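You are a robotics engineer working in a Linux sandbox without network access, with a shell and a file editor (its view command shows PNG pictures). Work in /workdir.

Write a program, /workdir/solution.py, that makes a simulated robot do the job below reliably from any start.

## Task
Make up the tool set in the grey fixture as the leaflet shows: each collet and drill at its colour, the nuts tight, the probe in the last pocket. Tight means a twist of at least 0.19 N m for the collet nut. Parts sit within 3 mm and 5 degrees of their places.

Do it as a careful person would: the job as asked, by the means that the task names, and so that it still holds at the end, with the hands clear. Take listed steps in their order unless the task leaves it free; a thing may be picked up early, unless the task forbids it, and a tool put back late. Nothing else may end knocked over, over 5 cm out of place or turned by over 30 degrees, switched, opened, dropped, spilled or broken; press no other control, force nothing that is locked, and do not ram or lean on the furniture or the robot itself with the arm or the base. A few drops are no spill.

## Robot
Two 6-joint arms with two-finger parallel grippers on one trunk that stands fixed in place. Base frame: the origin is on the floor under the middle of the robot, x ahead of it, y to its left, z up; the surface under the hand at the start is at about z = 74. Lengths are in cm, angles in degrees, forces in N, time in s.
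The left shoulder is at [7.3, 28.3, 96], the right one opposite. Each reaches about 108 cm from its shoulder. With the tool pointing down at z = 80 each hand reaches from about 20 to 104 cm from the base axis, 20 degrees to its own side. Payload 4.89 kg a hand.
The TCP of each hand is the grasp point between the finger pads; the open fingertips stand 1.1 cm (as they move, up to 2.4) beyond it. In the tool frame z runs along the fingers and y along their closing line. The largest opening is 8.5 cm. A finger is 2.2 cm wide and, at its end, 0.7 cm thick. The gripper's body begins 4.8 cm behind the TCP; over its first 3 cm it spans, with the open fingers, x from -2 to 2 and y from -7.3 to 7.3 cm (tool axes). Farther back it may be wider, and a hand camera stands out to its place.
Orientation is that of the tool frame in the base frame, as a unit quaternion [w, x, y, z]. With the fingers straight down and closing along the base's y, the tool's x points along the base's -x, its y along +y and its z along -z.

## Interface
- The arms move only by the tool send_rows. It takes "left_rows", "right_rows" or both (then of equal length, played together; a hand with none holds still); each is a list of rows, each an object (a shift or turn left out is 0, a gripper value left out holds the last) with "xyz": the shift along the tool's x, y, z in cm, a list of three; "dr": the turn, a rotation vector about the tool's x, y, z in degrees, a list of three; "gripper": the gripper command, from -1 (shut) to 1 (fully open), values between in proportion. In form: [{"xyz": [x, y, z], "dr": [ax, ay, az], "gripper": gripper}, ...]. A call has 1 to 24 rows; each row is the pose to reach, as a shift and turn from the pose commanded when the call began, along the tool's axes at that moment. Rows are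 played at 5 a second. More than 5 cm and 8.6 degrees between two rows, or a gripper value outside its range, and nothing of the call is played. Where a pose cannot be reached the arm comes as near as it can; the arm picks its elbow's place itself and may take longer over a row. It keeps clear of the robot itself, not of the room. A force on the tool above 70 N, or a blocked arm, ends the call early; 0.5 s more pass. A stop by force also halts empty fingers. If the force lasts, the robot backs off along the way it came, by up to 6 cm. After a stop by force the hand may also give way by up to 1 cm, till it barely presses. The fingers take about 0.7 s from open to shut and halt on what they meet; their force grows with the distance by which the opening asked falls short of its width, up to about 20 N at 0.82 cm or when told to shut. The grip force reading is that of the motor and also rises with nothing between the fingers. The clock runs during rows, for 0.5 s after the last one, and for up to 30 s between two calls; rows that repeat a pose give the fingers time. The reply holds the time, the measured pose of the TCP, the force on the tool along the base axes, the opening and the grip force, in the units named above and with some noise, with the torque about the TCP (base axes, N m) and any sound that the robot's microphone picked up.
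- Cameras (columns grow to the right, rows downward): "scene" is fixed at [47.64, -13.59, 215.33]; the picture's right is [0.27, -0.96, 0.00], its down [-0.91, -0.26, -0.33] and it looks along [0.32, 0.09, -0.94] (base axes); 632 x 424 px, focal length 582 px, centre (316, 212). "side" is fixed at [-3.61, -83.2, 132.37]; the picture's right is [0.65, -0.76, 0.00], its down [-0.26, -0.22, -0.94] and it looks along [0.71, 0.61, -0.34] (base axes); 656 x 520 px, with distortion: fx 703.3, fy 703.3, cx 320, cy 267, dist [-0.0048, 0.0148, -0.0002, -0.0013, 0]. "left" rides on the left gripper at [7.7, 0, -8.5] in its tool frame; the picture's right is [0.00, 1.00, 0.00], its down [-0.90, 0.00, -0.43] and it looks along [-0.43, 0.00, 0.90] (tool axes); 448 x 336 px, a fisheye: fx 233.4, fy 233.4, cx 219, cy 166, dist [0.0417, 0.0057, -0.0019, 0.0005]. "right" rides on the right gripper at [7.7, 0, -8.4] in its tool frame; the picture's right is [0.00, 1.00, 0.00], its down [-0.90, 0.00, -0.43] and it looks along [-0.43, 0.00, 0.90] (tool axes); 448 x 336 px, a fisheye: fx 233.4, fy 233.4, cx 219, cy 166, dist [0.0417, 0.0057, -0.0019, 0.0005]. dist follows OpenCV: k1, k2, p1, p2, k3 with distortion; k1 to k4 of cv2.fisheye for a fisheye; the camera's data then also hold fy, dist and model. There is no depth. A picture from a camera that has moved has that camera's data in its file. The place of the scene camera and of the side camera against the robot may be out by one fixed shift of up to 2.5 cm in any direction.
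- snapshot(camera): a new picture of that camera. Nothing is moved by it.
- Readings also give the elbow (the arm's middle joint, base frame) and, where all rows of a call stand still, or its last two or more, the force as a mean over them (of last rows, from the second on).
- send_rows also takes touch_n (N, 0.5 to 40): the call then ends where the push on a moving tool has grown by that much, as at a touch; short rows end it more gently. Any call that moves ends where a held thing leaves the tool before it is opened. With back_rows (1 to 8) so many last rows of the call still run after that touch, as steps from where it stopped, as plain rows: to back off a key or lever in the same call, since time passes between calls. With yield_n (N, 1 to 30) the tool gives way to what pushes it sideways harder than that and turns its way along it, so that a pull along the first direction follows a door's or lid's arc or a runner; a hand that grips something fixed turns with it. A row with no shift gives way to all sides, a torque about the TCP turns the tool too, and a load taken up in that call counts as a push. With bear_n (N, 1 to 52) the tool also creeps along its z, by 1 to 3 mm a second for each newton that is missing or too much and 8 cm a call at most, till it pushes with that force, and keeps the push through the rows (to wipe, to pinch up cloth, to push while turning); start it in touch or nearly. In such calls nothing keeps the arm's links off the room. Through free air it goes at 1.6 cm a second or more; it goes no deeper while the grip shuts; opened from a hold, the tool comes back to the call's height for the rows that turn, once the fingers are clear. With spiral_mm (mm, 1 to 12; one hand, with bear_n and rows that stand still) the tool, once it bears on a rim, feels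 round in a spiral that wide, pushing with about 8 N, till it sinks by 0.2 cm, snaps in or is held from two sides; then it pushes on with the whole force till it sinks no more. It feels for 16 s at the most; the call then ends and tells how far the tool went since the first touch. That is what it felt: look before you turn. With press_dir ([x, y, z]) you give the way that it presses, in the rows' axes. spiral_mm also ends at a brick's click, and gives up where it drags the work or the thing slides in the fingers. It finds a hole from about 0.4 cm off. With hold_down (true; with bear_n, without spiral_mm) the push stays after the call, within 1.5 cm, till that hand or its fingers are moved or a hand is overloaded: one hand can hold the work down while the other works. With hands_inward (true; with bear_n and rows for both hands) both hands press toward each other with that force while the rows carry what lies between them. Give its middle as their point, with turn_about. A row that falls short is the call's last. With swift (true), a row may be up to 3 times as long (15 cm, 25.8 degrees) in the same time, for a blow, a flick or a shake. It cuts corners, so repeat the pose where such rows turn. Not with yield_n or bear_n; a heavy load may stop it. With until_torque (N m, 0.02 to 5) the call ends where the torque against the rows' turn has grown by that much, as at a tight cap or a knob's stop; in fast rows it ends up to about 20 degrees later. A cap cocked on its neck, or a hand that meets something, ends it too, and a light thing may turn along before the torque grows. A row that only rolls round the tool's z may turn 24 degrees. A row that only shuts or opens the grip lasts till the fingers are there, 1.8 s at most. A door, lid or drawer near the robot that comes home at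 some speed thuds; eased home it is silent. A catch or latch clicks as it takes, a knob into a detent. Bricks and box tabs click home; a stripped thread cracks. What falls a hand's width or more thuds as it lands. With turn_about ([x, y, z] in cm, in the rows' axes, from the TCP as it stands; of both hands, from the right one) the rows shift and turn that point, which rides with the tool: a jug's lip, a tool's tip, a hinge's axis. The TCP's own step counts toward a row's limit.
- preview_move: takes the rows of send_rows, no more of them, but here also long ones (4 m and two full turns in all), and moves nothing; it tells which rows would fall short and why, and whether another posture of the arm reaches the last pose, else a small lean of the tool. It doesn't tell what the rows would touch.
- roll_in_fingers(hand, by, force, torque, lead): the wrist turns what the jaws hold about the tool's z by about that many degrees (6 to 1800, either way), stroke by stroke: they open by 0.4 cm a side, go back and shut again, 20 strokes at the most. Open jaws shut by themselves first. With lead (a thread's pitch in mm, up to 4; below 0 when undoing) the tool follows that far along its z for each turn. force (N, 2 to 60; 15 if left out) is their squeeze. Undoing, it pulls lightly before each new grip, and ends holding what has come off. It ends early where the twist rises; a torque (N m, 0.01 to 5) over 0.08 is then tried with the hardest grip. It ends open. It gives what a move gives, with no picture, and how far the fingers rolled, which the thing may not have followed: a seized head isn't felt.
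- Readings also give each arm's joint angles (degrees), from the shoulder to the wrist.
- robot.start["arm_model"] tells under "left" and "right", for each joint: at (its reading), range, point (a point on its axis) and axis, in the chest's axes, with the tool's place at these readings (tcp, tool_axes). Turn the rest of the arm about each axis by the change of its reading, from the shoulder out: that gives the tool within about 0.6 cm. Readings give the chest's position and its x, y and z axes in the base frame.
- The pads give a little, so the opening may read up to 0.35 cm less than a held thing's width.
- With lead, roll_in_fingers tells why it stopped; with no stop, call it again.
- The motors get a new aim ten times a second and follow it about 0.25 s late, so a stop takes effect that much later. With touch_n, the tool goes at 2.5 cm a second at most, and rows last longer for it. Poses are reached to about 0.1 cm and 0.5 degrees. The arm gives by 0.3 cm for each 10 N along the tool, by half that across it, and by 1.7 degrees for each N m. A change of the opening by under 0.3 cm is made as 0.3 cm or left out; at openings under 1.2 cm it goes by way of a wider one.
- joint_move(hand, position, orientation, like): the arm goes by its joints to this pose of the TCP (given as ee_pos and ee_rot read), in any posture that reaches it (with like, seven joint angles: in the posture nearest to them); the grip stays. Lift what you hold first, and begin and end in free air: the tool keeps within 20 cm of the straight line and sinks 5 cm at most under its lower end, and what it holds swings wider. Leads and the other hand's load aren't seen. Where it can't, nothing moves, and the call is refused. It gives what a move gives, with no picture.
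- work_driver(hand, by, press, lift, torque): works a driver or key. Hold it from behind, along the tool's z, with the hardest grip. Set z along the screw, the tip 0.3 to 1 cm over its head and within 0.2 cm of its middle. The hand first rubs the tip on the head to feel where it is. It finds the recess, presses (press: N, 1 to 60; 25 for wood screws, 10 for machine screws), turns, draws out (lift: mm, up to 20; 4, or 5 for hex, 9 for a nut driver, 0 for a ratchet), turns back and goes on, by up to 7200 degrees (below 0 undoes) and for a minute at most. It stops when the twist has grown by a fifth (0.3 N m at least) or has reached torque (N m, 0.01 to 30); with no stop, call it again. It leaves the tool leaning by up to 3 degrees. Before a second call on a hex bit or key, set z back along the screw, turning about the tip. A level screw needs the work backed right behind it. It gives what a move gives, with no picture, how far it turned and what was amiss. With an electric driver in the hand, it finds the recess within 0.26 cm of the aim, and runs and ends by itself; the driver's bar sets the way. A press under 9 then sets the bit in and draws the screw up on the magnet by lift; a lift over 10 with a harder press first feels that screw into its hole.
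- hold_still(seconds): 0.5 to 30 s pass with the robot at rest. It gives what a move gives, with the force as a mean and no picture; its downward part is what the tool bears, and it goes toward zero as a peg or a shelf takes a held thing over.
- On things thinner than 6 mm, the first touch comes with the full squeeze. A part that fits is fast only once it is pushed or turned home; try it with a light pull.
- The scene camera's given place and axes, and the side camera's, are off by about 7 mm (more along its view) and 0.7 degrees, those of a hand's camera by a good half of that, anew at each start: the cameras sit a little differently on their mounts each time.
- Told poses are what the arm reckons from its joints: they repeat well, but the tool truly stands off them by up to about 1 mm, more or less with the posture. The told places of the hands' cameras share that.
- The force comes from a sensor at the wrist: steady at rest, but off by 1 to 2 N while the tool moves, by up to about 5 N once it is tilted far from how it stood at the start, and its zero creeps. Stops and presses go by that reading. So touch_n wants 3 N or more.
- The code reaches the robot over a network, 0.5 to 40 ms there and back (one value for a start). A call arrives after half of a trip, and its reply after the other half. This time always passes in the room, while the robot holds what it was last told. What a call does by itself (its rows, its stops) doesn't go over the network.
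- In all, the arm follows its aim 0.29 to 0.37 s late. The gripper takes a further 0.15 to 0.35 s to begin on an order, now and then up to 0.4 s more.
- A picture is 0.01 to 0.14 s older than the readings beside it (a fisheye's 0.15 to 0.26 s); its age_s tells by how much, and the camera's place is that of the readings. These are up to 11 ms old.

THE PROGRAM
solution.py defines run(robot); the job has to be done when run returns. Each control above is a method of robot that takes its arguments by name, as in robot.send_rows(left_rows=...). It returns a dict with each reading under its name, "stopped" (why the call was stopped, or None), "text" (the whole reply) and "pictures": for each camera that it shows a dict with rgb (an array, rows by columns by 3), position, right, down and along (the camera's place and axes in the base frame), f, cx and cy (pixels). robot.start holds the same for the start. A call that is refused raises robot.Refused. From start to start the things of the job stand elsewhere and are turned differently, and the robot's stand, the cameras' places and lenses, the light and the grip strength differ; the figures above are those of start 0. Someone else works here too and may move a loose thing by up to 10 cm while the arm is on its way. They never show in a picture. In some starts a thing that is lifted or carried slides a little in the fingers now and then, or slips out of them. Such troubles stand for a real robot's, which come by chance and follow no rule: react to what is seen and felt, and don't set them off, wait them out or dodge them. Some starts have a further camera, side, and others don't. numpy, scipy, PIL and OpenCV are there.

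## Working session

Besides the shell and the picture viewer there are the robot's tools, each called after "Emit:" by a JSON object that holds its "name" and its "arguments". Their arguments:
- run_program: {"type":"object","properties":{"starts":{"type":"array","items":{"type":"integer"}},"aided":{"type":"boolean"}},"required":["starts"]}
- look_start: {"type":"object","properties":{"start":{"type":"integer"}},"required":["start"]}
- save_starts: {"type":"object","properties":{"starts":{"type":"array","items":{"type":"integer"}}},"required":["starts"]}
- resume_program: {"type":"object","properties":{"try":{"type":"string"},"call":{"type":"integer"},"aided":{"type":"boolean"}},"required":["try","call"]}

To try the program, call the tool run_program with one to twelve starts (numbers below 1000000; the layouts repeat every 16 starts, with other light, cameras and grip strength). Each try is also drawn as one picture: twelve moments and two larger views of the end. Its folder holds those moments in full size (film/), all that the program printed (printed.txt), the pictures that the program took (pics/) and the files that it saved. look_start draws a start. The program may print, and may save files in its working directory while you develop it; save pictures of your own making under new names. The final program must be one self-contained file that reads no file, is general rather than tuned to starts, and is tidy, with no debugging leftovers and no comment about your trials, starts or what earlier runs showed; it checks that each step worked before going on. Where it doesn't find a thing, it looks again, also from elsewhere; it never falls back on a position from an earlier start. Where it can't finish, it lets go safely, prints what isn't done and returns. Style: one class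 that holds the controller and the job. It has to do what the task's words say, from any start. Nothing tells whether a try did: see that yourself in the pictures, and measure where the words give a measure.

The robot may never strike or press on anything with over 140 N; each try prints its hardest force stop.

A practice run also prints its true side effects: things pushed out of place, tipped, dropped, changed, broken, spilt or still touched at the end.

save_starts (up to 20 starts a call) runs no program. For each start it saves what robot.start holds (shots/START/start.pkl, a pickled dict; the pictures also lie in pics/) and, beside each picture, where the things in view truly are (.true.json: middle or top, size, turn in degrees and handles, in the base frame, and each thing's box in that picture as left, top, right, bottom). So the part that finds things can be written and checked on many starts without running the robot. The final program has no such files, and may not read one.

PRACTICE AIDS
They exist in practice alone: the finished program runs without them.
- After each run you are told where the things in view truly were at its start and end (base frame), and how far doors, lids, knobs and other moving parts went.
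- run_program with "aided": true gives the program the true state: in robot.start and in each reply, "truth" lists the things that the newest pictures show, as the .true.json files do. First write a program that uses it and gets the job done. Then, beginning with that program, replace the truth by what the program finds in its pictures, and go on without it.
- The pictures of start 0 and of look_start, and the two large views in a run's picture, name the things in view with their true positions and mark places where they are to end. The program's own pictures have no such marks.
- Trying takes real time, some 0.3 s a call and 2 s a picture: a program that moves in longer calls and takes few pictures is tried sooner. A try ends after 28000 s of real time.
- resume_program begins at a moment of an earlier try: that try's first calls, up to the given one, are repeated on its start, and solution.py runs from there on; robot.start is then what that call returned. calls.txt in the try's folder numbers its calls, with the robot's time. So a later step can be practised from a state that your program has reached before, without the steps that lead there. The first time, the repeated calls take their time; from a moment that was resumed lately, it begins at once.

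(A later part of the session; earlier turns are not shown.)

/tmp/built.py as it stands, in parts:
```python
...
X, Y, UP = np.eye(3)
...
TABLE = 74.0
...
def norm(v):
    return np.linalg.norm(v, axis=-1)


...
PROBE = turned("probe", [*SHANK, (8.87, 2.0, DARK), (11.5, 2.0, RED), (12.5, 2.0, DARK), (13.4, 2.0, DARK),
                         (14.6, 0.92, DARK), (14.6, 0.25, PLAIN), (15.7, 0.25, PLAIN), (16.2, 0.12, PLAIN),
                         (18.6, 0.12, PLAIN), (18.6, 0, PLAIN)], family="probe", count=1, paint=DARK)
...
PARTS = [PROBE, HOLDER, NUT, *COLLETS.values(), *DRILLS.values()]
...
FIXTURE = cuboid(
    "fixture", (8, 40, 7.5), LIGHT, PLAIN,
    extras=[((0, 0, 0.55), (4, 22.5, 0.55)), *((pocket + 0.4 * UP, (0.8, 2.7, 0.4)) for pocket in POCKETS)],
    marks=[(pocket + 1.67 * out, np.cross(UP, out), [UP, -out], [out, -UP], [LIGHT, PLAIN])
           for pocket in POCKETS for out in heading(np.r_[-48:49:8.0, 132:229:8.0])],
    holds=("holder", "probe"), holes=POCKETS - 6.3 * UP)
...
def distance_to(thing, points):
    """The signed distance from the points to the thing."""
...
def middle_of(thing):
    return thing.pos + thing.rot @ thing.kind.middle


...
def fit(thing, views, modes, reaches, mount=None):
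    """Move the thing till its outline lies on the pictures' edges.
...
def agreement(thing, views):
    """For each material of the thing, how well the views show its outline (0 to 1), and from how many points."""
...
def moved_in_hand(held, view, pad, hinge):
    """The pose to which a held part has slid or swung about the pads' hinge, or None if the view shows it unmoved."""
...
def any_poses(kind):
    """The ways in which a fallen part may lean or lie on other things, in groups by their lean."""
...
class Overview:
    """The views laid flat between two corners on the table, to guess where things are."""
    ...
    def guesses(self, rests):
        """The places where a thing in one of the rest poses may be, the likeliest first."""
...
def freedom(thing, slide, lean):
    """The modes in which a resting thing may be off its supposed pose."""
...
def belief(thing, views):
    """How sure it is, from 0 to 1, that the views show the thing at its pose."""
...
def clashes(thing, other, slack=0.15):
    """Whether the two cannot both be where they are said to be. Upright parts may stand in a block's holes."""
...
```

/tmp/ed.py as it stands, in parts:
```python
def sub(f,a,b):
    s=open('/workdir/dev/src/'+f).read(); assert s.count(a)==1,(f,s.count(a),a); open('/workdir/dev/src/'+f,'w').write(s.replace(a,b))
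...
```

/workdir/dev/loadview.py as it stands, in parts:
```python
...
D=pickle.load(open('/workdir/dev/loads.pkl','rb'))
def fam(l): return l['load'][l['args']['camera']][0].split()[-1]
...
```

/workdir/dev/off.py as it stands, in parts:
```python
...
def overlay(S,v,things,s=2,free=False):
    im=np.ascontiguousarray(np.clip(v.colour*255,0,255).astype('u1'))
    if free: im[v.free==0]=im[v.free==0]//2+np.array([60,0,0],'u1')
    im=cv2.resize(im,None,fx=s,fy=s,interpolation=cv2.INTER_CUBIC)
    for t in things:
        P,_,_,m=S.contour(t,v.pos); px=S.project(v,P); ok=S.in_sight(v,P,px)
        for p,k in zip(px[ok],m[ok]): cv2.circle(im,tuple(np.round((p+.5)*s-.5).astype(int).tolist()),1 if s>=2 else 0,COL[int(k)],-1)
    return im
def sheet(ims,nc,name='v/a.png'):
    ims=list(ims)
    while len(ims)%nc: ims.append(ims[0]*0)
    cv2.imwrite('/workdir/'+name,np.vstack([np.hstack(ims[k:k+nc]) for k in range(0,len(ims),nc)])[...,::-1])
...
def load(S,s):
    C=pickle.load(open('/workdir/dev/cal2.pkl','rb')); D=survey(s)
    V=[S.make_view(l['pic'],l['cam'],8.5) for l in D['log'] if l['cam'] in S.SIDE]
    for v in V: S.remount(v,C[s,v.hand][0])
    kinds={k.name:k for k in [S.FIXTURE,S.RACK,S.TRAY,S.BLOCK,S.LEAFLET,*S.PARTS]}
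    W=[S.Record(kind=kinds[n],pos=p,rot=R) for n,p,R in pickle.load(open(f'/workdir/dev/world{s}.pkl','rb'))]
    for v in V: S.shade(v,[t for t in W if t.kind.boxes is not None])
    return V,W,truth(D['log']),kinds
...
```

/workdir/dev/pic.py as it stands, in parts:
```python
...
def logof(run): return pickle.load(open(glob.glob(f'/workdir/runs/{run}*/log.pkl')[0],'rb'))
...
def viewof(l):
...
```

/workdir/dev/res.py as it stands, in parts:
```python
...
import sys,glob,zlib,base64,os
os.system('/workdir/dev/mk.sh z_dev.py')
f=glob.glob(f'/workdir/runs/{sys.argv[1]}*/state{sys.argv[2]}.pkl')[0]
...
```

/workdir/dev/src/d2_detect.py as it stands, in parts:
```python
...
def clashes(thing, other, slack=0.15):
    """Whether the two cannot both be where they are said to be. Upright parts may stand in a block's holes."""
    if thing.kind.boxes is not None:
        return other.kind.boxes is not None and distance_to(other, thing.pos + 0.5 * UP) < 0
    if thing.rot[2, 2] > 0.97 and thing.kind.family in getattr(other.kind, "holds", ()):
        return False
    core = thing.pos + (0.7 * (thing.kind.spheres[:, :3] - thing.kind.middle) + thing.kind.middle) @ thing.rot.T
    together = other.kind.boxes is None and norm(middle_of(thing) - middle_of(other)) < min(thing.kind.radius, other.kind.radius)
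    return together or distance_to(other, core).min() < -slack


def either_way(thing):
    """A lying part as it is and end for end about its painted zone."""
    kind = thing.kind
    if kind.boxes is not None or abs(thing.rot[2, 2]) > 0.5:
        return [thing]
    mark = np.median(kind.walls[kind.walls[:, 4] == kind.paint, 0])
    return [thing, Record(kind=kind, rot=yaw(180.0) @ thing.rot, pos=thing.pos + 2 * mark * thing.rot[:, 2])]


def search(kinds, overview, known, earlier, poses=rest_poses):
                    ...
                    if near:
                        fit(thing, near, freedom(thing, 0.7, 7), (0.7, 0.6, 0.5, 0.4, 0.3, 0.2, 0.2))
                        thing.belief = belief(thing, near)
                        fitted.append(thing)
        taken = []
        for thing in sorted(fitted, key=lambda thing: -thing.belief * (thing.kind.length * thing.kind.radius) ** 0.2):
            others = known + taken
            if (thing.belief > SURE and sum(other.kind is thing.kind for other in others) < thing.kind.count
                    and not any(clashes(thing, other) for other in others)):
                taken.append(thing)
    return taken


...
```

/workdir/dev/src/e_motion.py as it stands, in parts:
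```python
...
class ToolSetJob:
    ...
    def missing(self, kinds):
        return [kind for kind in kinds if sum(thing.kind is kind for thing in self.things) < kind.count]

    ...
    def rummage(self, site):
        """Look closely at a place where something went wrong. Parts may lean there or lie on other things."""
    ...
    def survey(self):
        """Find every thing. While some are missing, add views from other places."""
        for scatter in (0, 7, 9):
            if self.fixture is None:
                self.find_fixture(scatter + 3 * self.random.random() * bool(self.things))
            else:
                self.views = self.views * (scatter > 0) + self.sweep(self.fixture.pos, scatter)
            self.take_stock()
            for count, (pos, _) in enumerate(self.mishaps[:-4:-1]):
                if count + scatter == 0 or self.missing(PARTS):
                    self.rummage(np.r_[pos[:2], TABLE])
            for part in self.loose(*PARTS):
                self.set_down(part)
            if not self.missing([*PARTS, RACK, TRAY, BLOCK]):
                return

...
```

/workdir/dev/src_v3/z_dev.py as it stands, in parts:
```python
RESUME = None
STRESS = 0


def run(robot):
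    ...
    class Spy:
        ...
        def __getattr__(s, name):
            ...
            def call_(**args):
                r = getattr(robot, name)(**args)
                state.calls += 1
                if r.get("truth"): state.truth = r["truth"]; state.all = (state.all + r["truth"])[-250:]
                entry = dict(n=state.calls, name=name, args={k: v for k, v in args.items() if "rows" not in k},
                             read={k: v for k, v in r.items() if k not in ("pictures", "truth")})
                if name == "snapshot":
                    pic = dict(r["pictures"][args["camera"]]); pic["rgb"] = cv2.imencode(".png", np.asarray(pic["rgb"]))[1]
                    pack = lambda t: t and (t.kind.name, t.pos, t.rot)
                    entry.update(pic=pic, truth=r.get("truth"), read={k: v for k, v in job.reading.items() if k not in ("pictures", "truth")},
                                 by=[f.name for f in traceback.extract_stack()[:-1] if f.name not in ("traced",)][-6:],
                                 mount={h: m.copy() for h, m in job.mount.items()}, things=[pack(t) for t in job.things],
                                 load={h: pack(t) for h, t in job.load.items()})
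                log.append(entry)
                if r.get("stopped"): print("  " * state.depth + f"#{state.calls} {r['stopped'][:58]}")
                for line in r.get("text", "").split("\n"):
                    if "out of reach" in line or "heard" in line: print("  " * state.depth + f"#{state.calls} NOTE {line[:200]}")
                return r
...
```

```bash
cd /workdir/dev; cat off.py | head -60; grep -n "rummage\|Mishap\|TROUBLE" ../runs/021_start32/out.txt | cut -c1-170 | tail -50
```

```text
import sys,pickle,glob,numpy as np,cv2,time,types,os
sys.path.insert(0,'/workdir')
np.set_printoptions(linewidth=220,suppress=True,precision=2)
def build(parts):
    src=''.join(open(f'/workdir/dev/src/{p}').read() for p in parts)
    open('/tmp/built.py','w').write(src)
    m=types.ModuleType('S'); exec(compile(src,'/tmp/built.py','exec'),m.__dict__); return m
def survey(s):
    return pickle.load(open(glob.glob(f'/workdir/runs/01[123]_start{16+s}/log.pkl')[0],'rb'))
def truth(log):
    T={}
    for l in log:
        for t in l.get('truth') or []: T[t['name'],tuple(t['centre'])]=t
    return list(T.values())
COL={0:(255,255,255),1:(0,255,255),2:(255,255,0),3:(255,0,255),4:(0,0,255),5:(255,128,0),6:(0,255,0),7:(255,255,0),8:(255,0,0),9:(0,0,255)}
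def overlay(S,v,things,s=2,free=False):
    im=np.ascontiguousarray(np.clip(v.colour*255,0,255).astype('u1'))
    if free: im[v.free==0]=im[v.free==0]//2+np.array([60,0,0],'u1')
    im=cv2.resize(im,None,fx=s,fy=s,interpolation=cv2.INTER_CUBIC)
    for t in things:
        P,_,_,m=S.contour(t,v.pos); px=S.project(v,P); ok=S.in_sight(v,P,px)
        for p,k in zip(px[ok],m[ok]): cv2.circle(im,tuple(np.round((p+.5)*s-.5).astype(int).tolist()),1 if s>=2 else 0,COL[int(k)],-1)
    return im
def sheet(ims,nc,name='v/a.png'):
    ims=list(ims)
    while len(ims)%nc: ims.append(ims[0]*0)
    cv2.imwrite('/workdir/'+name,np.vstack([np.hstack(ims[k:k+nc]) for k in range(0,len(ims),nc)])[...,::-1])
def short(n): return n.replace('collet holder','holder').replace('setting ','').replace('collet nut','nut').replace('-topped','').replace('-banded','')
def crops(S,t,views,n=8,size=200,edges=True):
    out=[]
    for v in S.views_of(t,views,n):
        c=S.project(v,S.middle_of(t)); r=max(14,v.focal*(t.kind.length/2+1.2)/S.norm(S.middle_of(t)-v.pos)); k=size/2/r
        M=np.array([[k,0,size/2-k*c[0]],[0,k,size/2-k*c[1]]])
        im=cv2.warpAffine(np.clip(v.colour*255,0,255).astype('u1'),M,(size,size),flags=cv2.INTER_CUBIC)
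        P,_,_,m=S.contour(t,v.pos); px=S.project(v,P); ok=S.in_sight(v,P,px)
        for p,q in zip(px[ok],m[ok]):
            x,y=np.round(M@[*p,1]).astype(int); 
            if edges and 0<=x<size-1 and 0<=y<size-1: im[y:y+2,x:x+2]=COL[int(q)]
        out.append(im)
    return out+[np.zeros((size,size,3),'u1')]*(n-len(out))
def load(S,s):
    C=pickle.load(open('/workdir/dev/cal2.pkl','rb')); D=survey(s)
    V=[S.make_view(l['pic'],l['cam'],8.5) for l in D['log'] if l['cam'] in S.SIDE]
    for v in V: S.remount(v,C[s,v.hand][0])
    kinds={k.name:k for k in [S.FIXTURE,S.RACK,S.TRAY,S.BLOCK,S.LEAFLET,*S.PARTS]}
    W=[S.Record(kind=kinds[n],pos=p,rot=R) for n,p,R in pickle.load(open(f'/workdir/dev/world{s}.pkl','rb'))]
    for v in V: S.shade(v,[t for t in W if t.kind.boxes is not None])
    return V,W,truth(D['log']),kinds
ALL=['a_head.py','b_geom.py','c_kinds.py','d_pics.py','d2_detect.py','d3_grips.py','e_motion.py','f_plan.py','g_job.py']
def world(S,s):
    kinds={k.name:k for k in [S.FIXTURE,S.RACK,S.TRAY,S.BLOCK,S.LEAFLET,*S.PARTS]}
    W=[S.Record(kind=kinds[n],pos=p,rot=R) for n,p,R in pickle.load(open(f'/workdir/dev/world{s}.pkl','rb')) if 'drill' not in n or 'block' in n]
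    for t in truth(survey(s)['log']):
        if 'drill' in t['name']: W.append(S.Record(kind=kinds[short(t['name'])],pos=np.array([*t['centre'][:2],74.6]),rot=np.eye(3)))
    class R: start={f'{h}_ee_{k}':v for h in S.SIDE for k,v in (('pos',[52,68*S.SIDE[h],110]),('rot',[0,0,1,0]))}
    J=S.ToolSetJob(R); J.things=W; J.fixture=W[0]
    return J
def plan_view(S,things,c,half=13,px=260,extra=None):
    k=px/(2*half); r,q=np.indices((px,px)); P=np.dstack([c[0]+half-r/k,c[1]+half-q/k,np.zeros((px,px))])
    im=np.full((px,px,3),235,'u1')
510:    rummage #1778 cpu1618 [[ 81.46 -17.36  74.  ]] missing ['probe']
512:    rummage #1790 cpu1642 [[ 89.96 -19.01  74.  ]] missing ['probe']
514:    rummage #1802 cpu1666 [[ 90.06 -18.96  74.  ]] missing ['probe']
518:    rummage #1852 cpu1708 [[ 81.46 -17.36  74.  ]] missing ['probe']
520:    rummage #1864 cpu1731 [[ 89.96 -19.01  74.  ]] missing ['probe']
522:    rummage #1876 cpu1756 [[ 90.06 -18.96  74.  ]] missing ['probe']
526:    rummage #1928 cpu1796 [[ 81.46 -17.36  74.  ]] missing ['probe']
528:    rummage #1940 cpu1817 [[ 89.96 -19.01  74.  ]] missing ['probe']
530:    rummage #1952 cpu1837 [[ 90.06 -18.96  74.  ]] missing ['probe']
533:  #1952 TROUBLE in fetch: no probe is to be seen
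534:Mishap: no probe is to be seen.
541:    rummage #2007 cpu1871 [[ 81.46 -17.36  74.  ]] missing ['probe']
543:    rummage #2019 cpu1896 [[ 89.96 -19.01  74.  ]] missing ['probe']
545:    rummage #2031 cpu1919 [[ 90.06 -18.96  74.  ]] missing ['probe']
549:    rummage #2081 cpu1960 [[ 81.46 -17.36  74.  ]] missing ['probe']
551:    rummage #2093 cpu1985 [[ 89.96 -19.01  74.  ]] missing ['probe']
553:    rummage #2105 cpu2010 [[ 90.06 -18.96  74.  ]] missing ['probe']
557:    rummage #2155 cpu2051 [[ 81.46 -17.36  74.  ]] missing ['probe']
559:    rummage #2167 cpu2075 [[ 89.96 -19.01  74.  ]] missing ['probe']
561:    rummage #2179 cpu2099 [[ 90.06 -18.96  74.  ]] missing ['probe']
564:  #2179 TROUBLE in fetch: no probe is to be seen
565:Mishap: no probe is to be seen.
572:    rummage #2233 cpu2136 [[ 81.46 -17.36  74.  ]] missing ['probe']
574:    rummage #2245 cpu2164 [[ 89.96 -19.01  74.  ]] missing ['probe']
576:    rummage #2257 cpu2192 [[ 90.06 -18.96  74.  ]] missing ['probe']
580:    rummage #2309 cpu2236 [[ 81.46 -17.36  74.  ]] missing ['probe']
582:    rummage #2321 cpu2261 [[ 89.96 -19.01  74.  ]] missing ['probe']
584:    rummage #2333 cpu2285 [[ 90.06 -18.96  74.  ]] missing ['probe']
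588:    rummage #2386 cpu2333 [[ 81.46 -17.36  74.  ]] missing ['probe']
590:    rummage #2398 cpu2367 [[ 89.96 -19.01  74.  ]] missing ['probe']
592:    rummage #2410 cpu2397 [[ 90.06 -18.96  74.  ]] missing ['probe']
595:  #2410 TROUBLE in fetch: no probe is to be seen
596:Mishap: no probe is to be seen.
603:    rummage #2464 cpu2455 [[ 81.46 -17.36  74.  ]] missing ['probe']
605:    rummage #2476 cpu2489 [[ 89.96 -19.01  74.  ]] missing ['probe']
607:    rummage #2488 cpu2523 [[ 90.06 -18.96  74.  ]] missing ['probe']
611:    rummage #2540 cpu2566 [[ 81.46 -17.36  74.  ]] missing []
635:  #2589 TROUBLE in seat: the probe isn't at its place
636:Mishap: the probe isn't at its place.
643:    rummage #2643 cpu2638 [[ 84.08 -47.61  74.  ]] missing ['probe']
645:    rummage #2655 cpu2662 [[ 81.46 -17.36  74.  ]] missing ['probe']
647:    rummage #2667 cpu2686 [[ 89.96 -19.01  74.  ]] missing ['probe']
651:    rummage #2719 cpu2726 [[ 84.08 -47.61  74.  ]] missing ['probe']
653:    rummage #2731 cpu2749 [[ 81.46 -17.36  74.  ]] missing ['probe']
655:    rummage #2743 cpu2773 [[ 89.96 -19.01  74.  ]] missing ['probe']
659:    rummage #2793 cpu2815 [[ 84.08 -47.61  74.  ]] missing ['probe']
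661:    rummage #2805 cpu2838 [[ 81.46 -17.36  74.  ]] missing ['probe']
663:    rummage #2817 cpu2861 [[ 89.96 -19.01  74.  ]] missing ['probe']
666:  #2817 TROUBLE in fetch: no probe is to be seen
667:Mishap: no probe is to be seen.
```

```bash
cd /workdir/dev; cat > rum.py <<'E'
from pic import *
L=logof('021_start32')
P=[l for l in L if 'pic' in l and 1684<l['n']<1697]
print([l['n'] for l in P])
V=[viewof(l) for l in P]; things=V[0].things
print([(t.kind.name,middle_of(t)) for t in things if norm(middle_of(t)-[90,-19,80])<22])
site=np.array([89.96,-19.01,74])
ov=Overview(V,site-15,site+15); ov.table=1
t0=time.time()
res=[]
for rests in any_poses(PROBE):
    for g in itertools.islice(ov.guesses(rests),2):
        a=g.answer; m0=middle_of(g); ax0=g.rot[:,2].copy()
        fit(g,V,freedom(g,0.7,7),(0.7,0.6,0.5,0.4,0.3,0.2,0.2)); b=belief(g,V)
        print(f'{a:.2f}',m0,ax0,'->',middle_of(g),g.rot[:,2],f'{b:.2f}',[o.kind.name for o in things if clashes(g,o)])
        res.append((b,g))
print(time.time()-t0)
g=max(res,key=lambda r:r[0])[1]
print(agreement(g,V))
sheet([overlay(S,v,[g],1) for v in V],3)
E
python3 rum.py
```

```text
[1685, 1687, 1689, 1691, 1693, 1695]
[('fixture', array([89.99, -2.96, 81.5 ])), ('holder', array([90.08, -2.94, 80.87])), ('green collet', array([90.08, -2.94, 86.49])), ('green drill', array([89.99, -2.96, 88.43])), ('nut', array([90.08, -2.94, 87.28])), ('holder', array([ 90.13, -10.97,  80.86])), ('yellow collet', array([ 90.13, -10.97,  86.48])), ('yellow drill', array([ 89.99, -10.96,  88.7 ])), ('nut', array([ 90.13, -10.97,  87.2 ])), ('drill block', array([ 77.31, -15.77,  77.4 ])), ('rack', array([ 80.78, -35.24,  81.5 ]))]
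0.59 [ 89.71 -11.01  87.8 ] [0. 0. 1.] -> [ 89.85 -10.95  87.95] [-0.02  0.05  1.  ] 0.15 ['holder', 'yellow collet', 'yellow drill', 'nut']
0.47 [ 93.96 -15.51  84.8 ] [0. 0. 1.] -> [ 93.97 -15.78  84.76] [0.13 0.09 0.99] 0.13 []
0.42 [ 92.96 -16.51  82.97] [-0.25 -0.18  0.95] -> [ 93.06 -16.3   82.78] [-0.24 -0.32  0.92] 0.13 ['fixture']
0.39 [ 90.71 -12.76  88.22] [0.25 0.18 0.95] -> [ 91.02 -12.29  88.21] [0.14 0.09 0.99] 0.07 ['holder', 'yellow collet', 'yellow drill', 'nut']
0.36 [ 91.71 -13.76  87.01] [-0.1  -0.58  0.81] -> [ 91.7  -13.88  86.74] [-0.05 -0.6   0.8 ] 0.05 ['holder', 'nut']
0.35 [ 93.21 -15.76  83.26] [-0.29 -0.51  0.81] -> [ 93.62 -15.81  83.5 ] [-0.41 -0.48  0.78] 0.16 ['fixture']
0.44 [ 92.21 -16.51  85.04] [0.59 0.55 0.59] -> [ 92.32 -16.83  84.8 ] [0.46 0.69 0.56] 0.08 ['fixture']
0.39 [ 91.71 -14.26  85.04] [ 0.05 -0.81  0.59] -> [ 91.71 -13.97  85.32] [-0.03 -0.8   0.59] 0.08 ['fixture', 'holder']
0.64 [ 91.71 -17.51  82.59] [0.76 0.58 0.31] -> [ 91.6  -18.08  83.43] [0.69 0.72 0.03] 0.60 ['fixture']
0.40 [ 93.71 -13.26  82.59] [ 0.05 -0.95  0.31] -> [ 93.59 -12.62  82.56] [ 0.09 -0.97  0.24] 0.17 ['fixture', 'holder']
0.72 [ 91.46 -18.01  83.75] [0.69 0.72 0.  ] -> [ 91.57 -18.12  83.57] [ 0.69  0.73 -0.  ] 0.63 ['fixture']
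0.39 [ 91.71 -13.51  80.75] [-0.05 -1.    0.  ] -> [ 92.26 -13.37  80.89] [-0.1  -0.99  0.03] 0.10 ['fixture', 'holder']
0.51 [ 91.46 -18.26  83.17] [ 0.62  0.72 -0.31] -> [ 91.57 -18.12  83.53] [ 0.69  0.73 -0.01] 0.62 ['fixture']
0.38 [ 91.21 -12.26  84.67] [ 0.76 -0.58 -0.31] -> [ 91.26 -11.97  84.6 ] [ 0.77 -0.52 -0.36] 0.12 ['holder', 'yellow drill', 'nut']
0.39 [ 91.21 -19.01  80.31] [ 0.59  0.55 -0.59] -> [ 91.38 -19.05  80.44] [ 0.63  0.58 -0.52] 0.08 ['fixture']
0.35 [ 90.96 -13.01  81.81] [ 0.59 -0.55 -0.59] -> [ 90.93 -12.09  81.43] [ 0.59 -0.5  -0.63] 0.13 ['fixture', 'holder', 'yellow drill']
0.35 [ 92.96 -14.01  82.34] [ 0.29 -0.51 -0.81] -> [ 92.7  -14.16  82.42] [ 0.26 -0.52 -0.81] 0.10 ['fixture', 'holder', 'yellow collet', 'nut']
0.32 [ 91.21 -13.26  82.34] [ 0.45 -0.38 -0.81] -> [ 91.21 -12.48  82.06] [ 0.44 -0.34 -0.83] 0.16 ['fixture', 'holder', 'yellow collet', 'yellow drill', 'nut']
0.35 [ 91.21 -14.01  83.63] [ 0.25 -0.18 -0.95] -> [ 90.9 -14.   83.7] [ 0.23 -0.17 -0.96] 0.09 ['fixture', 'holder', 'nut']
0.34 [ 90.96 -12.26  92.63] [-0.1  -0.29 -0.95] -> [ 91.21 -12.54  92.8 ] [-0.06 -0.31 -0.95] 0.06 []
0.58 [ 91.21 -11.76  93.8 ] [ 0.  0. -1.] -> [ 91.4  -11.67  93.7 ] [-0.01  0.03 -1.  ] 0.08 []
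0.54 [ 84.46 -29.26  93.05] [ 0.  0. -1.] -> [ 84.32 -29.4   92.89] [-0.02  0.   -1.  ] 0.01 []
8.06837010383606
(array([0.28, 0.69, 0.  , 0.  , 0.  , 0.  , 0.81, 0.  , 0.  , 0.  ]), array([552., 589.,   0.,   0.,   0.,   0., 235.,   0.,   0.,   0.]))
```

```bash
cd /workdir/runs; grep -H "^END" 01[89]_*/out.txt 02*/out.txt; sed -n '/check_load\|load /p' 021_start37/out.txt | head -3; grep -n "Mishap\|TROUBLE\|rummage\|truth" 021_start37/out.txt | cut -c1-200 | head -24
```

```text
018_start6/out.txt:END calls 743 sim 1893.2 real 1548 cpu 331
018_start8/out.txt:END calls 1107 sim 2772.1 real 2117 cpu 438
019_start1/out.txt:END calls 1727 sim 4273.7 real 2310 cpu 867 mem 481
019_start12/out.txt:END calls 1059 sim 2756.4 real 1562 cpu 493 mem 467
019_start8/out.txt:END calls 657 sim 1671.2 real 1117 cpu 476 mem 465
019_start9/out.txt:END calls 1651 sim 4026.6 real 2105 cpu 719 mem 473
020_start10/out.txt:END calls 589 sim 1670.4 real 1240 cpu 423 mem 407
020_start11/out.txt:END calls 1191 sim 2917.8 real 2050 cpu 693 mem 426
020_start2/out.txt:END calls 1239 sim 3150.5 real 2378 cpu 962 mem 446
020_start4/out.txt:END calls 1147 sim 2796.8 real 2014 cpu 683 mem 414
021_start32/out.txt:END calls 2819 sim 7709.7 real 5588 cpu 2861 mem 661
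021_start35/out.txt:END calls 1092 sim 2884.0 real 1972 cpu 540 mem 419
021_start37/out.txt:END calls 2156 sim 5310.9 real 3810 cpu 1655 mem 575
021_start38/out.txt:END calls 1382 sim 3603.1 real 2522 cpu 727 mem 433
    #61 load False holder[89.98 17.91 89.78]t0 w4.56
    #98 load False holder[90.05  9.99 89.69]t0 w4.56
    #159 load False holder[90.21  1.87 89.59]t0 w4.6
196:  #445 TROUBLE in seat: the red drill isn't at its place
197:Mishap: the red drill isn't at its place.
203:      truth []
204:    rummage #505 cpu170 [[77.38 -9.09 74.  ]] missing ['red drill']
205:      truth []
207:      truth []
208:    rummage #560 cpu207 [[77.38 -9.09 74.  ]] missing ['red drill']
209:      truth []
211:      truth []
212:    rummage #614 cpu270 [[77.38 -9.09 74.  ]] missing ['red drill']
213:      truth []
251:  #700 TROUBLE in fetch: no red drill is to be seen
252:Mishap: no red drill is to be seen.
258:      truth []
259:    rummage #760 cpu426 [[ 77.45 -13.63  74.  ]] missing ['red drill']
260:      truth []
261:    rummage #772 cpu456 [[77.38 -9.09 74.  ]] missing ['red drill']
262:      truth []
264:      truth []
265:    rummage #830 cpu527 [[ 77.45 -13.63  74.  ]] missing ['red drill']
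266:      truth []
267:    rummage #842 cpu553 [[77.38 -9.09 74.  ]] missing ['red drill']
268:      truth []
270:      truth []
```

```bash
cd /workdir/dev; cp -r src src_v4; cat > /tmp/e1.py <<'E'
from ed import *
sub('d2_detect.py','''    together = other.kind.boxes is None and norm(''','''    core = core + 0.9 * (other.kind is FIXTURE) * UP  # a part may lie between the keys of a pocket
    together = other.kind.boxes is None and norm(''')
sub('d2_detect.py','''def either_way(thing):''','''def rests_on(thing, others):
    """Whether the thing touches the table or one of the others."""
    skin = thing.pos + (thing.kind.spheres[:, :3] @ thing.rot.T if thing.kind.boxes is None else np.zeros((1, 3)))
    return skin[:, 2].min() < TABLE + 0.8 or any(distance_to(other, skin).min() < 0.8 for other in others)


def either_way(thing):''')
sub('d2_detect.py','''                    and not any(clashes(thing, other) for other in others)):''','''                    and rests_on(thing, others) and not any(clashes(thing, other) for other in others)):''')
sub('e_motion.py','''            for count, (pos, _) in enumerate(self.mishaps[:-4:-1]):
                if count + scatter == 0 or self.missing(PARTS):
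                    self.rummage(np.r_[pos[:2], TABLE])
''','''            sites = [pos for pos, _ in self.mishaps[:-4:-1]] + ([self.step[0].pos] if self.step else [])
            for count, site in enumerate(sites):
                if count + scatter == 0 or self.missing(PARTS) and all(norm((site - other)[:2]) > 5 for other in sites[:count]):
                    self.rummage(np.r_[site[:2], TABLE])
''')
sub('z_dev.py','''                state.calls += 1
''','''                state.calls += 1
                if state.calls > LIMIT: raise SystemExit("LIMIT")
''')
sub('z_dev.py','''STRESS = 0
''','''STRESS = 0
LIMIT = 2000
''')
E
python3 /tmp/e1.py; cat ed.py res.py par.sh; cat loadview.py | head -30
```

```text
def sub(f,a,b):
    s=open('/workdir/dev/src/'+f).read(); assert s.count(a)==1,(f,s.count(a),a); open('/workdir/dev/src/'+f,'w').write(s.replace(a,b))
def between(f,a,b,new):
    s=open('/workdir/dev/src/'+f).read(); assert s.count(a)==1,(f,s.count(a),a); i=s.index(a); j=s.index(b,i+len(a)); open('/workdir/dev/src/'+f,'w').write(s[:i]+new+s[j:])
# usage: res.py RUN CALL  -> dev build that starts from the saved state
import sys,glob,zlib,base64,os
os.system('/workdir/dev/mk.sh z_dev.py')
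f=glob.glob(f'/workdir/runs/{sys.argv[1]}*/state{sys.argv[2]}.pkl')[0]
s=open('/workdir/solution.py').read().replace('RESUME = None',f'RESUME = ({sys.argv[2]}, {base64.b64encode(zlib.compress(open(f,"rb").read()))!r})')
open('/workdir/solution.py','w').write(s); print(f)
#!/bin/bash
export OMP_NUM_THREADS=1 OPENBLAS_NUM_THREADS=1
cd /workdir; (python3 $1 "$2[0::2]" > /tmp/o1 2>&1 & python3 $1 "$2[1::2]" > /tmp/o2 2>&1; wait); cat /tmp/o1 /tmp/o2 | grep -v '^    ' | cut -c1-${3:-330}
import sys; sys.path.insert(0,'/workdir/dev')
from pic import *
D=pickle.load(open('/workdir/dev/loads.pkl','rb'))
def fam(l): return l['load'][l['args']['camera']][0].split()[-1]
def strip(l,things,v=None,W=46,Z=1,y0=0,y1=336,text=''):
    v=v or viewof(l); im=cv2.imdecode(l['pic']['rgb'],-1); cx=int(v.centre[0])
    im=np.ascontiguousarray(cv2.resize(im[y0:y1,cx-W:cx+W],None,fx=Z,fy=Z,interpolation=cv2.INTER_CUBIC))
    for t,col in zip(things,[(255,0,255),(0,255,0)]):
        P,_,_,m=contour(t,v.pos)
        for q in (project(v,P)-[cx-W,y0]+.5)*Z-.5:
            x,y=np.round(q).astype(int)
            if 0<=x<im.shape[1] and 0<=y<im.shape[0]: im[y:y+1+(Z>1),x:x+1+(Z>1)]=col
    cv2.putText(im,text,(1,10),0,0.35,(255,255,255),1)
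    return im
if __name__=='__main__':
    ims=[]
    for i,l in enumerate(D):
        if fam(l)==sys.argv[1]:
            v=viewof(l); ims.append(strip(l,[v.load],v,int(sys.argv[2]),1,int(sys.argv[3]),int(sys.argv[4]),f'{i}'))
    sheet(ims,int(sys.argv[5]))
```

```bash
cd /workdir/dev; cat > inh5.py <<'E'
from loadview import *
import sys
out=[]; t0=time.time()
for i in eval(sys.argv[1]):
    l=D[i]; v=viewof(l); h=l['args']['camera']
    w,x,y,z=l['read'][h+'_ee_rot']; R=Rotation.from_quat([x,y,z,w]).as_matrix(); p=np.array(l['read'][h+'_ee_pos'])
    m=moved_in_hand(v.load,v,p+1.4*R[:,2],R[:,1])
    if m: print(i,fam(l),'foot shift',(m.pos-v.load.pos)@R,'angle %.1f'%np.degrees(np.arccos(min(1,m.rot[:,2]@v.load.rot[:,2]))))
print('n',len(eval(sys.argv[1])),time.time()-t0)
E
cd /workdir; time dev/par.sh dev/inh5.py "list(range(324))"; dev/mk.sh z_dev.py
```

```text
96 probe foot shift [-0.16 -0.   -0.41] angle 2.6
98 holder foot shift [ 1.56 -0.    2.84] angle 18.1
120 probe foot shift [-0.24  0.   -1.43] angle 10.6
122 probe foot shift [-0.   -0.   -0.92] angle 7.3
124 probe foot shift [-0.06  0.   -0.99] angle 6.6
160 probe foot shift [0.41 0.   0.22] angle 0.6
252 probe foot shift [ 1.94 -0.   -4.12] angle 38.0
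254 probe foot shift [-2.13 -0.   -4.67] angle 40.6
258 probe foot shift [ 2.04 -0.   -4.01] angle 36.8
280 probe foot shift [ 0.66  0.   -0.98] angle 11.2
294 drill foot shift [1.17 0.   1.26] angle 0.0
n 162 133.47498750686646
99 holder foot shift [ 1.01 -0.    2.89] angle 16.6
121 probe foot shift [-0.21  0.   -1.47] angle 12.0
123 probe foot shift [ 0.13  0.   -0.82] angle 6.0
255 probe foot shift [-2.11 -0.   -4.34] angle 38.0
259 holder foot shift [ 0.76 -0.    2.45] angle 16.0
n 162 133.01623129844666
1920 /workdir/solution.py
real	2m14.298s
user	4m15.097s
sys	0m10.180s
```

```bash
cd /workdir/dev; cat mock.py; cat mockclear.py
```

```text
import sys; sys.path.insert(0,'/workdir/dev')
from off import *
import traceback
S=build(ALL); globals().update({k:v for k,v in vars(S).items() if not k.startswith('__')})
class Fake:
    Refused=KeyError
    def __init__(s):
        s.p={h:(np.array([52,68.*SIDE[h],110]),frame(-UP,heading(180.+30*SIDE[h]))) for h in SIDE}; s.w=dict.fromkeys(SIDE,8.5); s.t=0; s.n=0; s.expect=0; s.start=s.read(); s.low=9
    def read(s):
        r={'stopped':None,'t':s.t}
        for h in SIDE:
            q=Rotation.from_matrix(s.p[h][1]).as_quat(); r.update({f'{h}_ee_pos':s.p[h][0],f'{h}_ee_rot':q[[3,0,1,2]],f'{h}_grip_width':s.w[h],f'{h}_wrist_force':[0,0,0],f'{h}_torque':[0,0,0]})
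        return r
    def hold_still(s,seconds): s.t+=seconds; s.n+=1; return s.read()
    def send_rows(s,left_rows=None,right_rows=None,**o):
        h,rows=('left',left_rows) if left_rows else ('right',right_rows); p0,R0=s.p[h]; s.n+=1
        for r in rows:
            p,R=p0+R0@r['xyz'],R0@turn(r['dr']); a,b=arm_joints(h,p,R),arm_joints(h,*s.p[h])
            assert norm(p-s.p[h][0])<5 and norm(turn_between(s.p[h][1],R))<8.6,'row too long'
            if not a[1] and (a[0]<JOINT_RANGE[0]-3).any()|(a[0]>JOINT_RANGE[1]+3).any() or np.abs(a[0]-b[0]).max()>25: print('   !! joints',a[0],b[0],[f.name for f in traceback.extract_stack()[-5:-1]])
            if o.get('touch_n')==3 and s.w[h]==s.expect and s.job.load[h] and (s.job.load[h].kind.spheres[:,:3]@(R@s.job.load[h].rot)[2]+(p+R@s.job.load[h].pos)[2]).min()<73.9: return {**s.read(),'stopped':'touch'}
            s.p[h]=p,R; s.t+=.2
            if 'gripper' in r: s.w[h]=(r['gripper']+1)*4.25 or s.expect
        s.t+=.5
        return s.read()
def mock(s):
    J0=world(S,s); R=Fake(); R.job=J=ToolSetJob(R); J.things=J0.things; J.fixture=F=J0.fixture
    J.stations=[Record(name=n,pos=F.pos+F.rot@p-7.5*UP,parts=[]) for n,p in zip([*COLOURS,'last'],POCKETS)]
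    lo=F.pos-[38,70,0]; T=np.zeros((272,560)); T[int(((60 if F.pos[0]<92 else 65)-lo[0])/PITCH):,12:-12]=1
    J.overview=Record(corner=lo*[1,1,0],shape=T.shape,table=T)
    for t in J.things:
        if t.kind.boxes is None: J.set_down(t)
    J.survey=lambda *a:None; J.snap=lambda h:1; J.refind=lambda t,v:bool(v); J.review=J.refind_blocks=lambda *a:None; J.check_load=lambda h:None
    st=Record(n=0,o=[])
    feel=J.feel
    def height(p):
        st.n+=1; feel(p); p.pos[2]+=(0.7 if st.n==1 and p.kind.length>12 else 0.5*(p.kind is NUT and st.n==1))-above_place(p); return True
    J.feel=height
    J.twist_felt=lambda h,p: 0.4 if R.w[h]<4.3 and p.kind is NUT else 0
    for name in ('pick','start_turning','fill','stroke_for','stage','drag'):
        if not hasattr(J,name): continue
        def wrap(f,name=name):
            def g(*a,**k):
                if name=='pick': R.expect=a[0].grip.width; p=a[0]; st.o.append(f"{p.hand[0]}{np.degrees(np.arccos(np.clip(-p.rot[:,2]@p.thing.rot[:,2],-1,1)))*np.sign(p.rot[:,0]@p.thing.rot[:,2]):.0f}/{p.score:.1f}"+(f"w{p.grip.width}" if p.thing.kind.length>12 and p.grip.width!=4.6 else ''))
                if name=='start_turning': R.expect=turning_grip(a[0].kind).width
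                if name=='fill': st.n=0; st.o.append('|'+a[1].family[0])
                if name in('stage','drag'): st.o.append(name)
                if name=='recover': st.o.append(f'[{sys.exc_info()[1]}]')
                r=f(*a,**k)
                if name=='stroke_for': st.o.append(f'{r.hand[0].upper()}{len(r.pos)}')
                return r
            return g
        setattr(J,name,wrap(getattr(J,name)))
    S.print=lambda t:st.o.append(f'[{t}]'); S.ATTEMPTS=2
    return J,R,st
if __name__=='__main__':
  for s in eval(sys.argv[1]):
    J,R,st=mock(s); t0=time.time()
    try: J.run()
    except Trouble as e: st.o.append(f'FAIL {e}'); pickle.dump(0,open('/tmp/x','wb'))
    print(s,f'{time.time()-t0:.0f}s sim{R.t:.0f} n{R.n}',' '.join(st.o),flush=True)
import sys; sys.path.insert(0,'/workdir/dev')
from mock import *
import mock as M
rng=np.random.default_rng(os.getpid())
def jog(J,t,a,b):
    p,r=t.pos,t.rot; skin=lambda:(t.kind.spheres[:,:3]@t.rot.T+t.pos)[None]; r0=J.room(skin(),0,[t])[0]
    for _ in range(10):
        m=p+r@t.kind.middle+np.r_[rng.normal(0,a,2),0]; t.rot=yaw(rng.normal(0,b))@r; t.pos=m-t.rot@t.kind.middle
        if J.room(skin(),0,[t])[0]>min(r0,0)-.1: return
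    t.pos,t.rot=p,r
for s in eval(sys.argv[1]):
    J,R,st=M.mock(s); t0=time.time()
    for t in J.loose(HOLDER,PROBE): jog(J,t,.12,1)
    d=J.drag
    def drag(h,t):
        m=middle_of(t); d(h,t); jog(J,t,.3,4); st.o.append(f'{t.kind.name[0]}{(m-J.fixture.pos)[:2].round()}>{(middle_of(t)-J.fixture.pos)[:2].round()}')
    J.drag=drag
    try:
        J.clear_out(); st.o.append('|')
        for a,b in J.steps()[:-1]:
            p=J.loose(b)[0]; p.pos=a.pos+HEIGHTS[b.family][0]*UP; p.rot=np.eye(3); a.parts.append(p)
        p=J.loose(PROBE)[0]
        if abs(p.rot[2,2])>.1: m=middle_of(p); p.rot=frame(p.rot[:,2]*[1,1,0],UP); p.pos=np.r_[m[:2],76.25]-p.rot@PROBE.middle
        J.seat=lambda p:None; J.fill(*J.steps()[-1])
    except Trouble as e: st.o.append(f'FAIL {e}')
    print(s,f'{time.time()-t0:.0f}s',' '.join(st.o),flush=True)
```

```bash
cd /workdir; time timeout 570 dev/par.sh dev/mockclear.py "[0,3,7,5,13,14]" 420
```

```text
0 88s drag l72/4.0w2.0 h[ 5. 27.]>[ 9. 26.] drag r-96/3.6w3.16 h[ -2. -24.]>[  4. -26.] | |p r-45/2.7w4.0
7 221s drag l-90/4.4w1.1 h[-19.  26.]>[-24.  26.] drag l-96/3.8 h[ 1. 25.]>[ 6. 27.] drag r101/-1.5w2.35 p[  0. -24.]>[  2. -21.] drag r95/-0.0w2.0 p[  2. -21.]>[ 10. -15.] drag r-90/3.9w2.35 p[ 10. -15.]>[ 12. -21.] | |p r-75/2.2w4.0
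13 121s drag l-90/4.9w1.1 h[-23.  32.]>[-26.  32.] drag l102/4.7 h[12. 17.]>[12. 17.] | |p stage r105/2.0w4.0 r45/2.6w4.0
3 159s drag r-84/4.2 h[-18. -21.]>[-23. -20.] drag r120/-2.3 h[8. 9.]>[ 9. -9.] stage r120/0.9 | |p drag r58/-1.8w2.0 p[-11. -26.]>[ -8. -28.] drag r-70/1.8w2.0 p[ -8. -28.]>[-20. -30.] drag r-96/3.9w2.0 p[-20. -30.]>[-23. -26.] r-45/2.7w4.0
5 7s | |p r-45/2.7w4.0
14 93s drag l-90/5.1w2.0 h[-23.  35.]>[-25.  35.] | |p r-45/2.7w4.0
real	7m11.314s
user	11m18.304s
sys	0m9.343s
```

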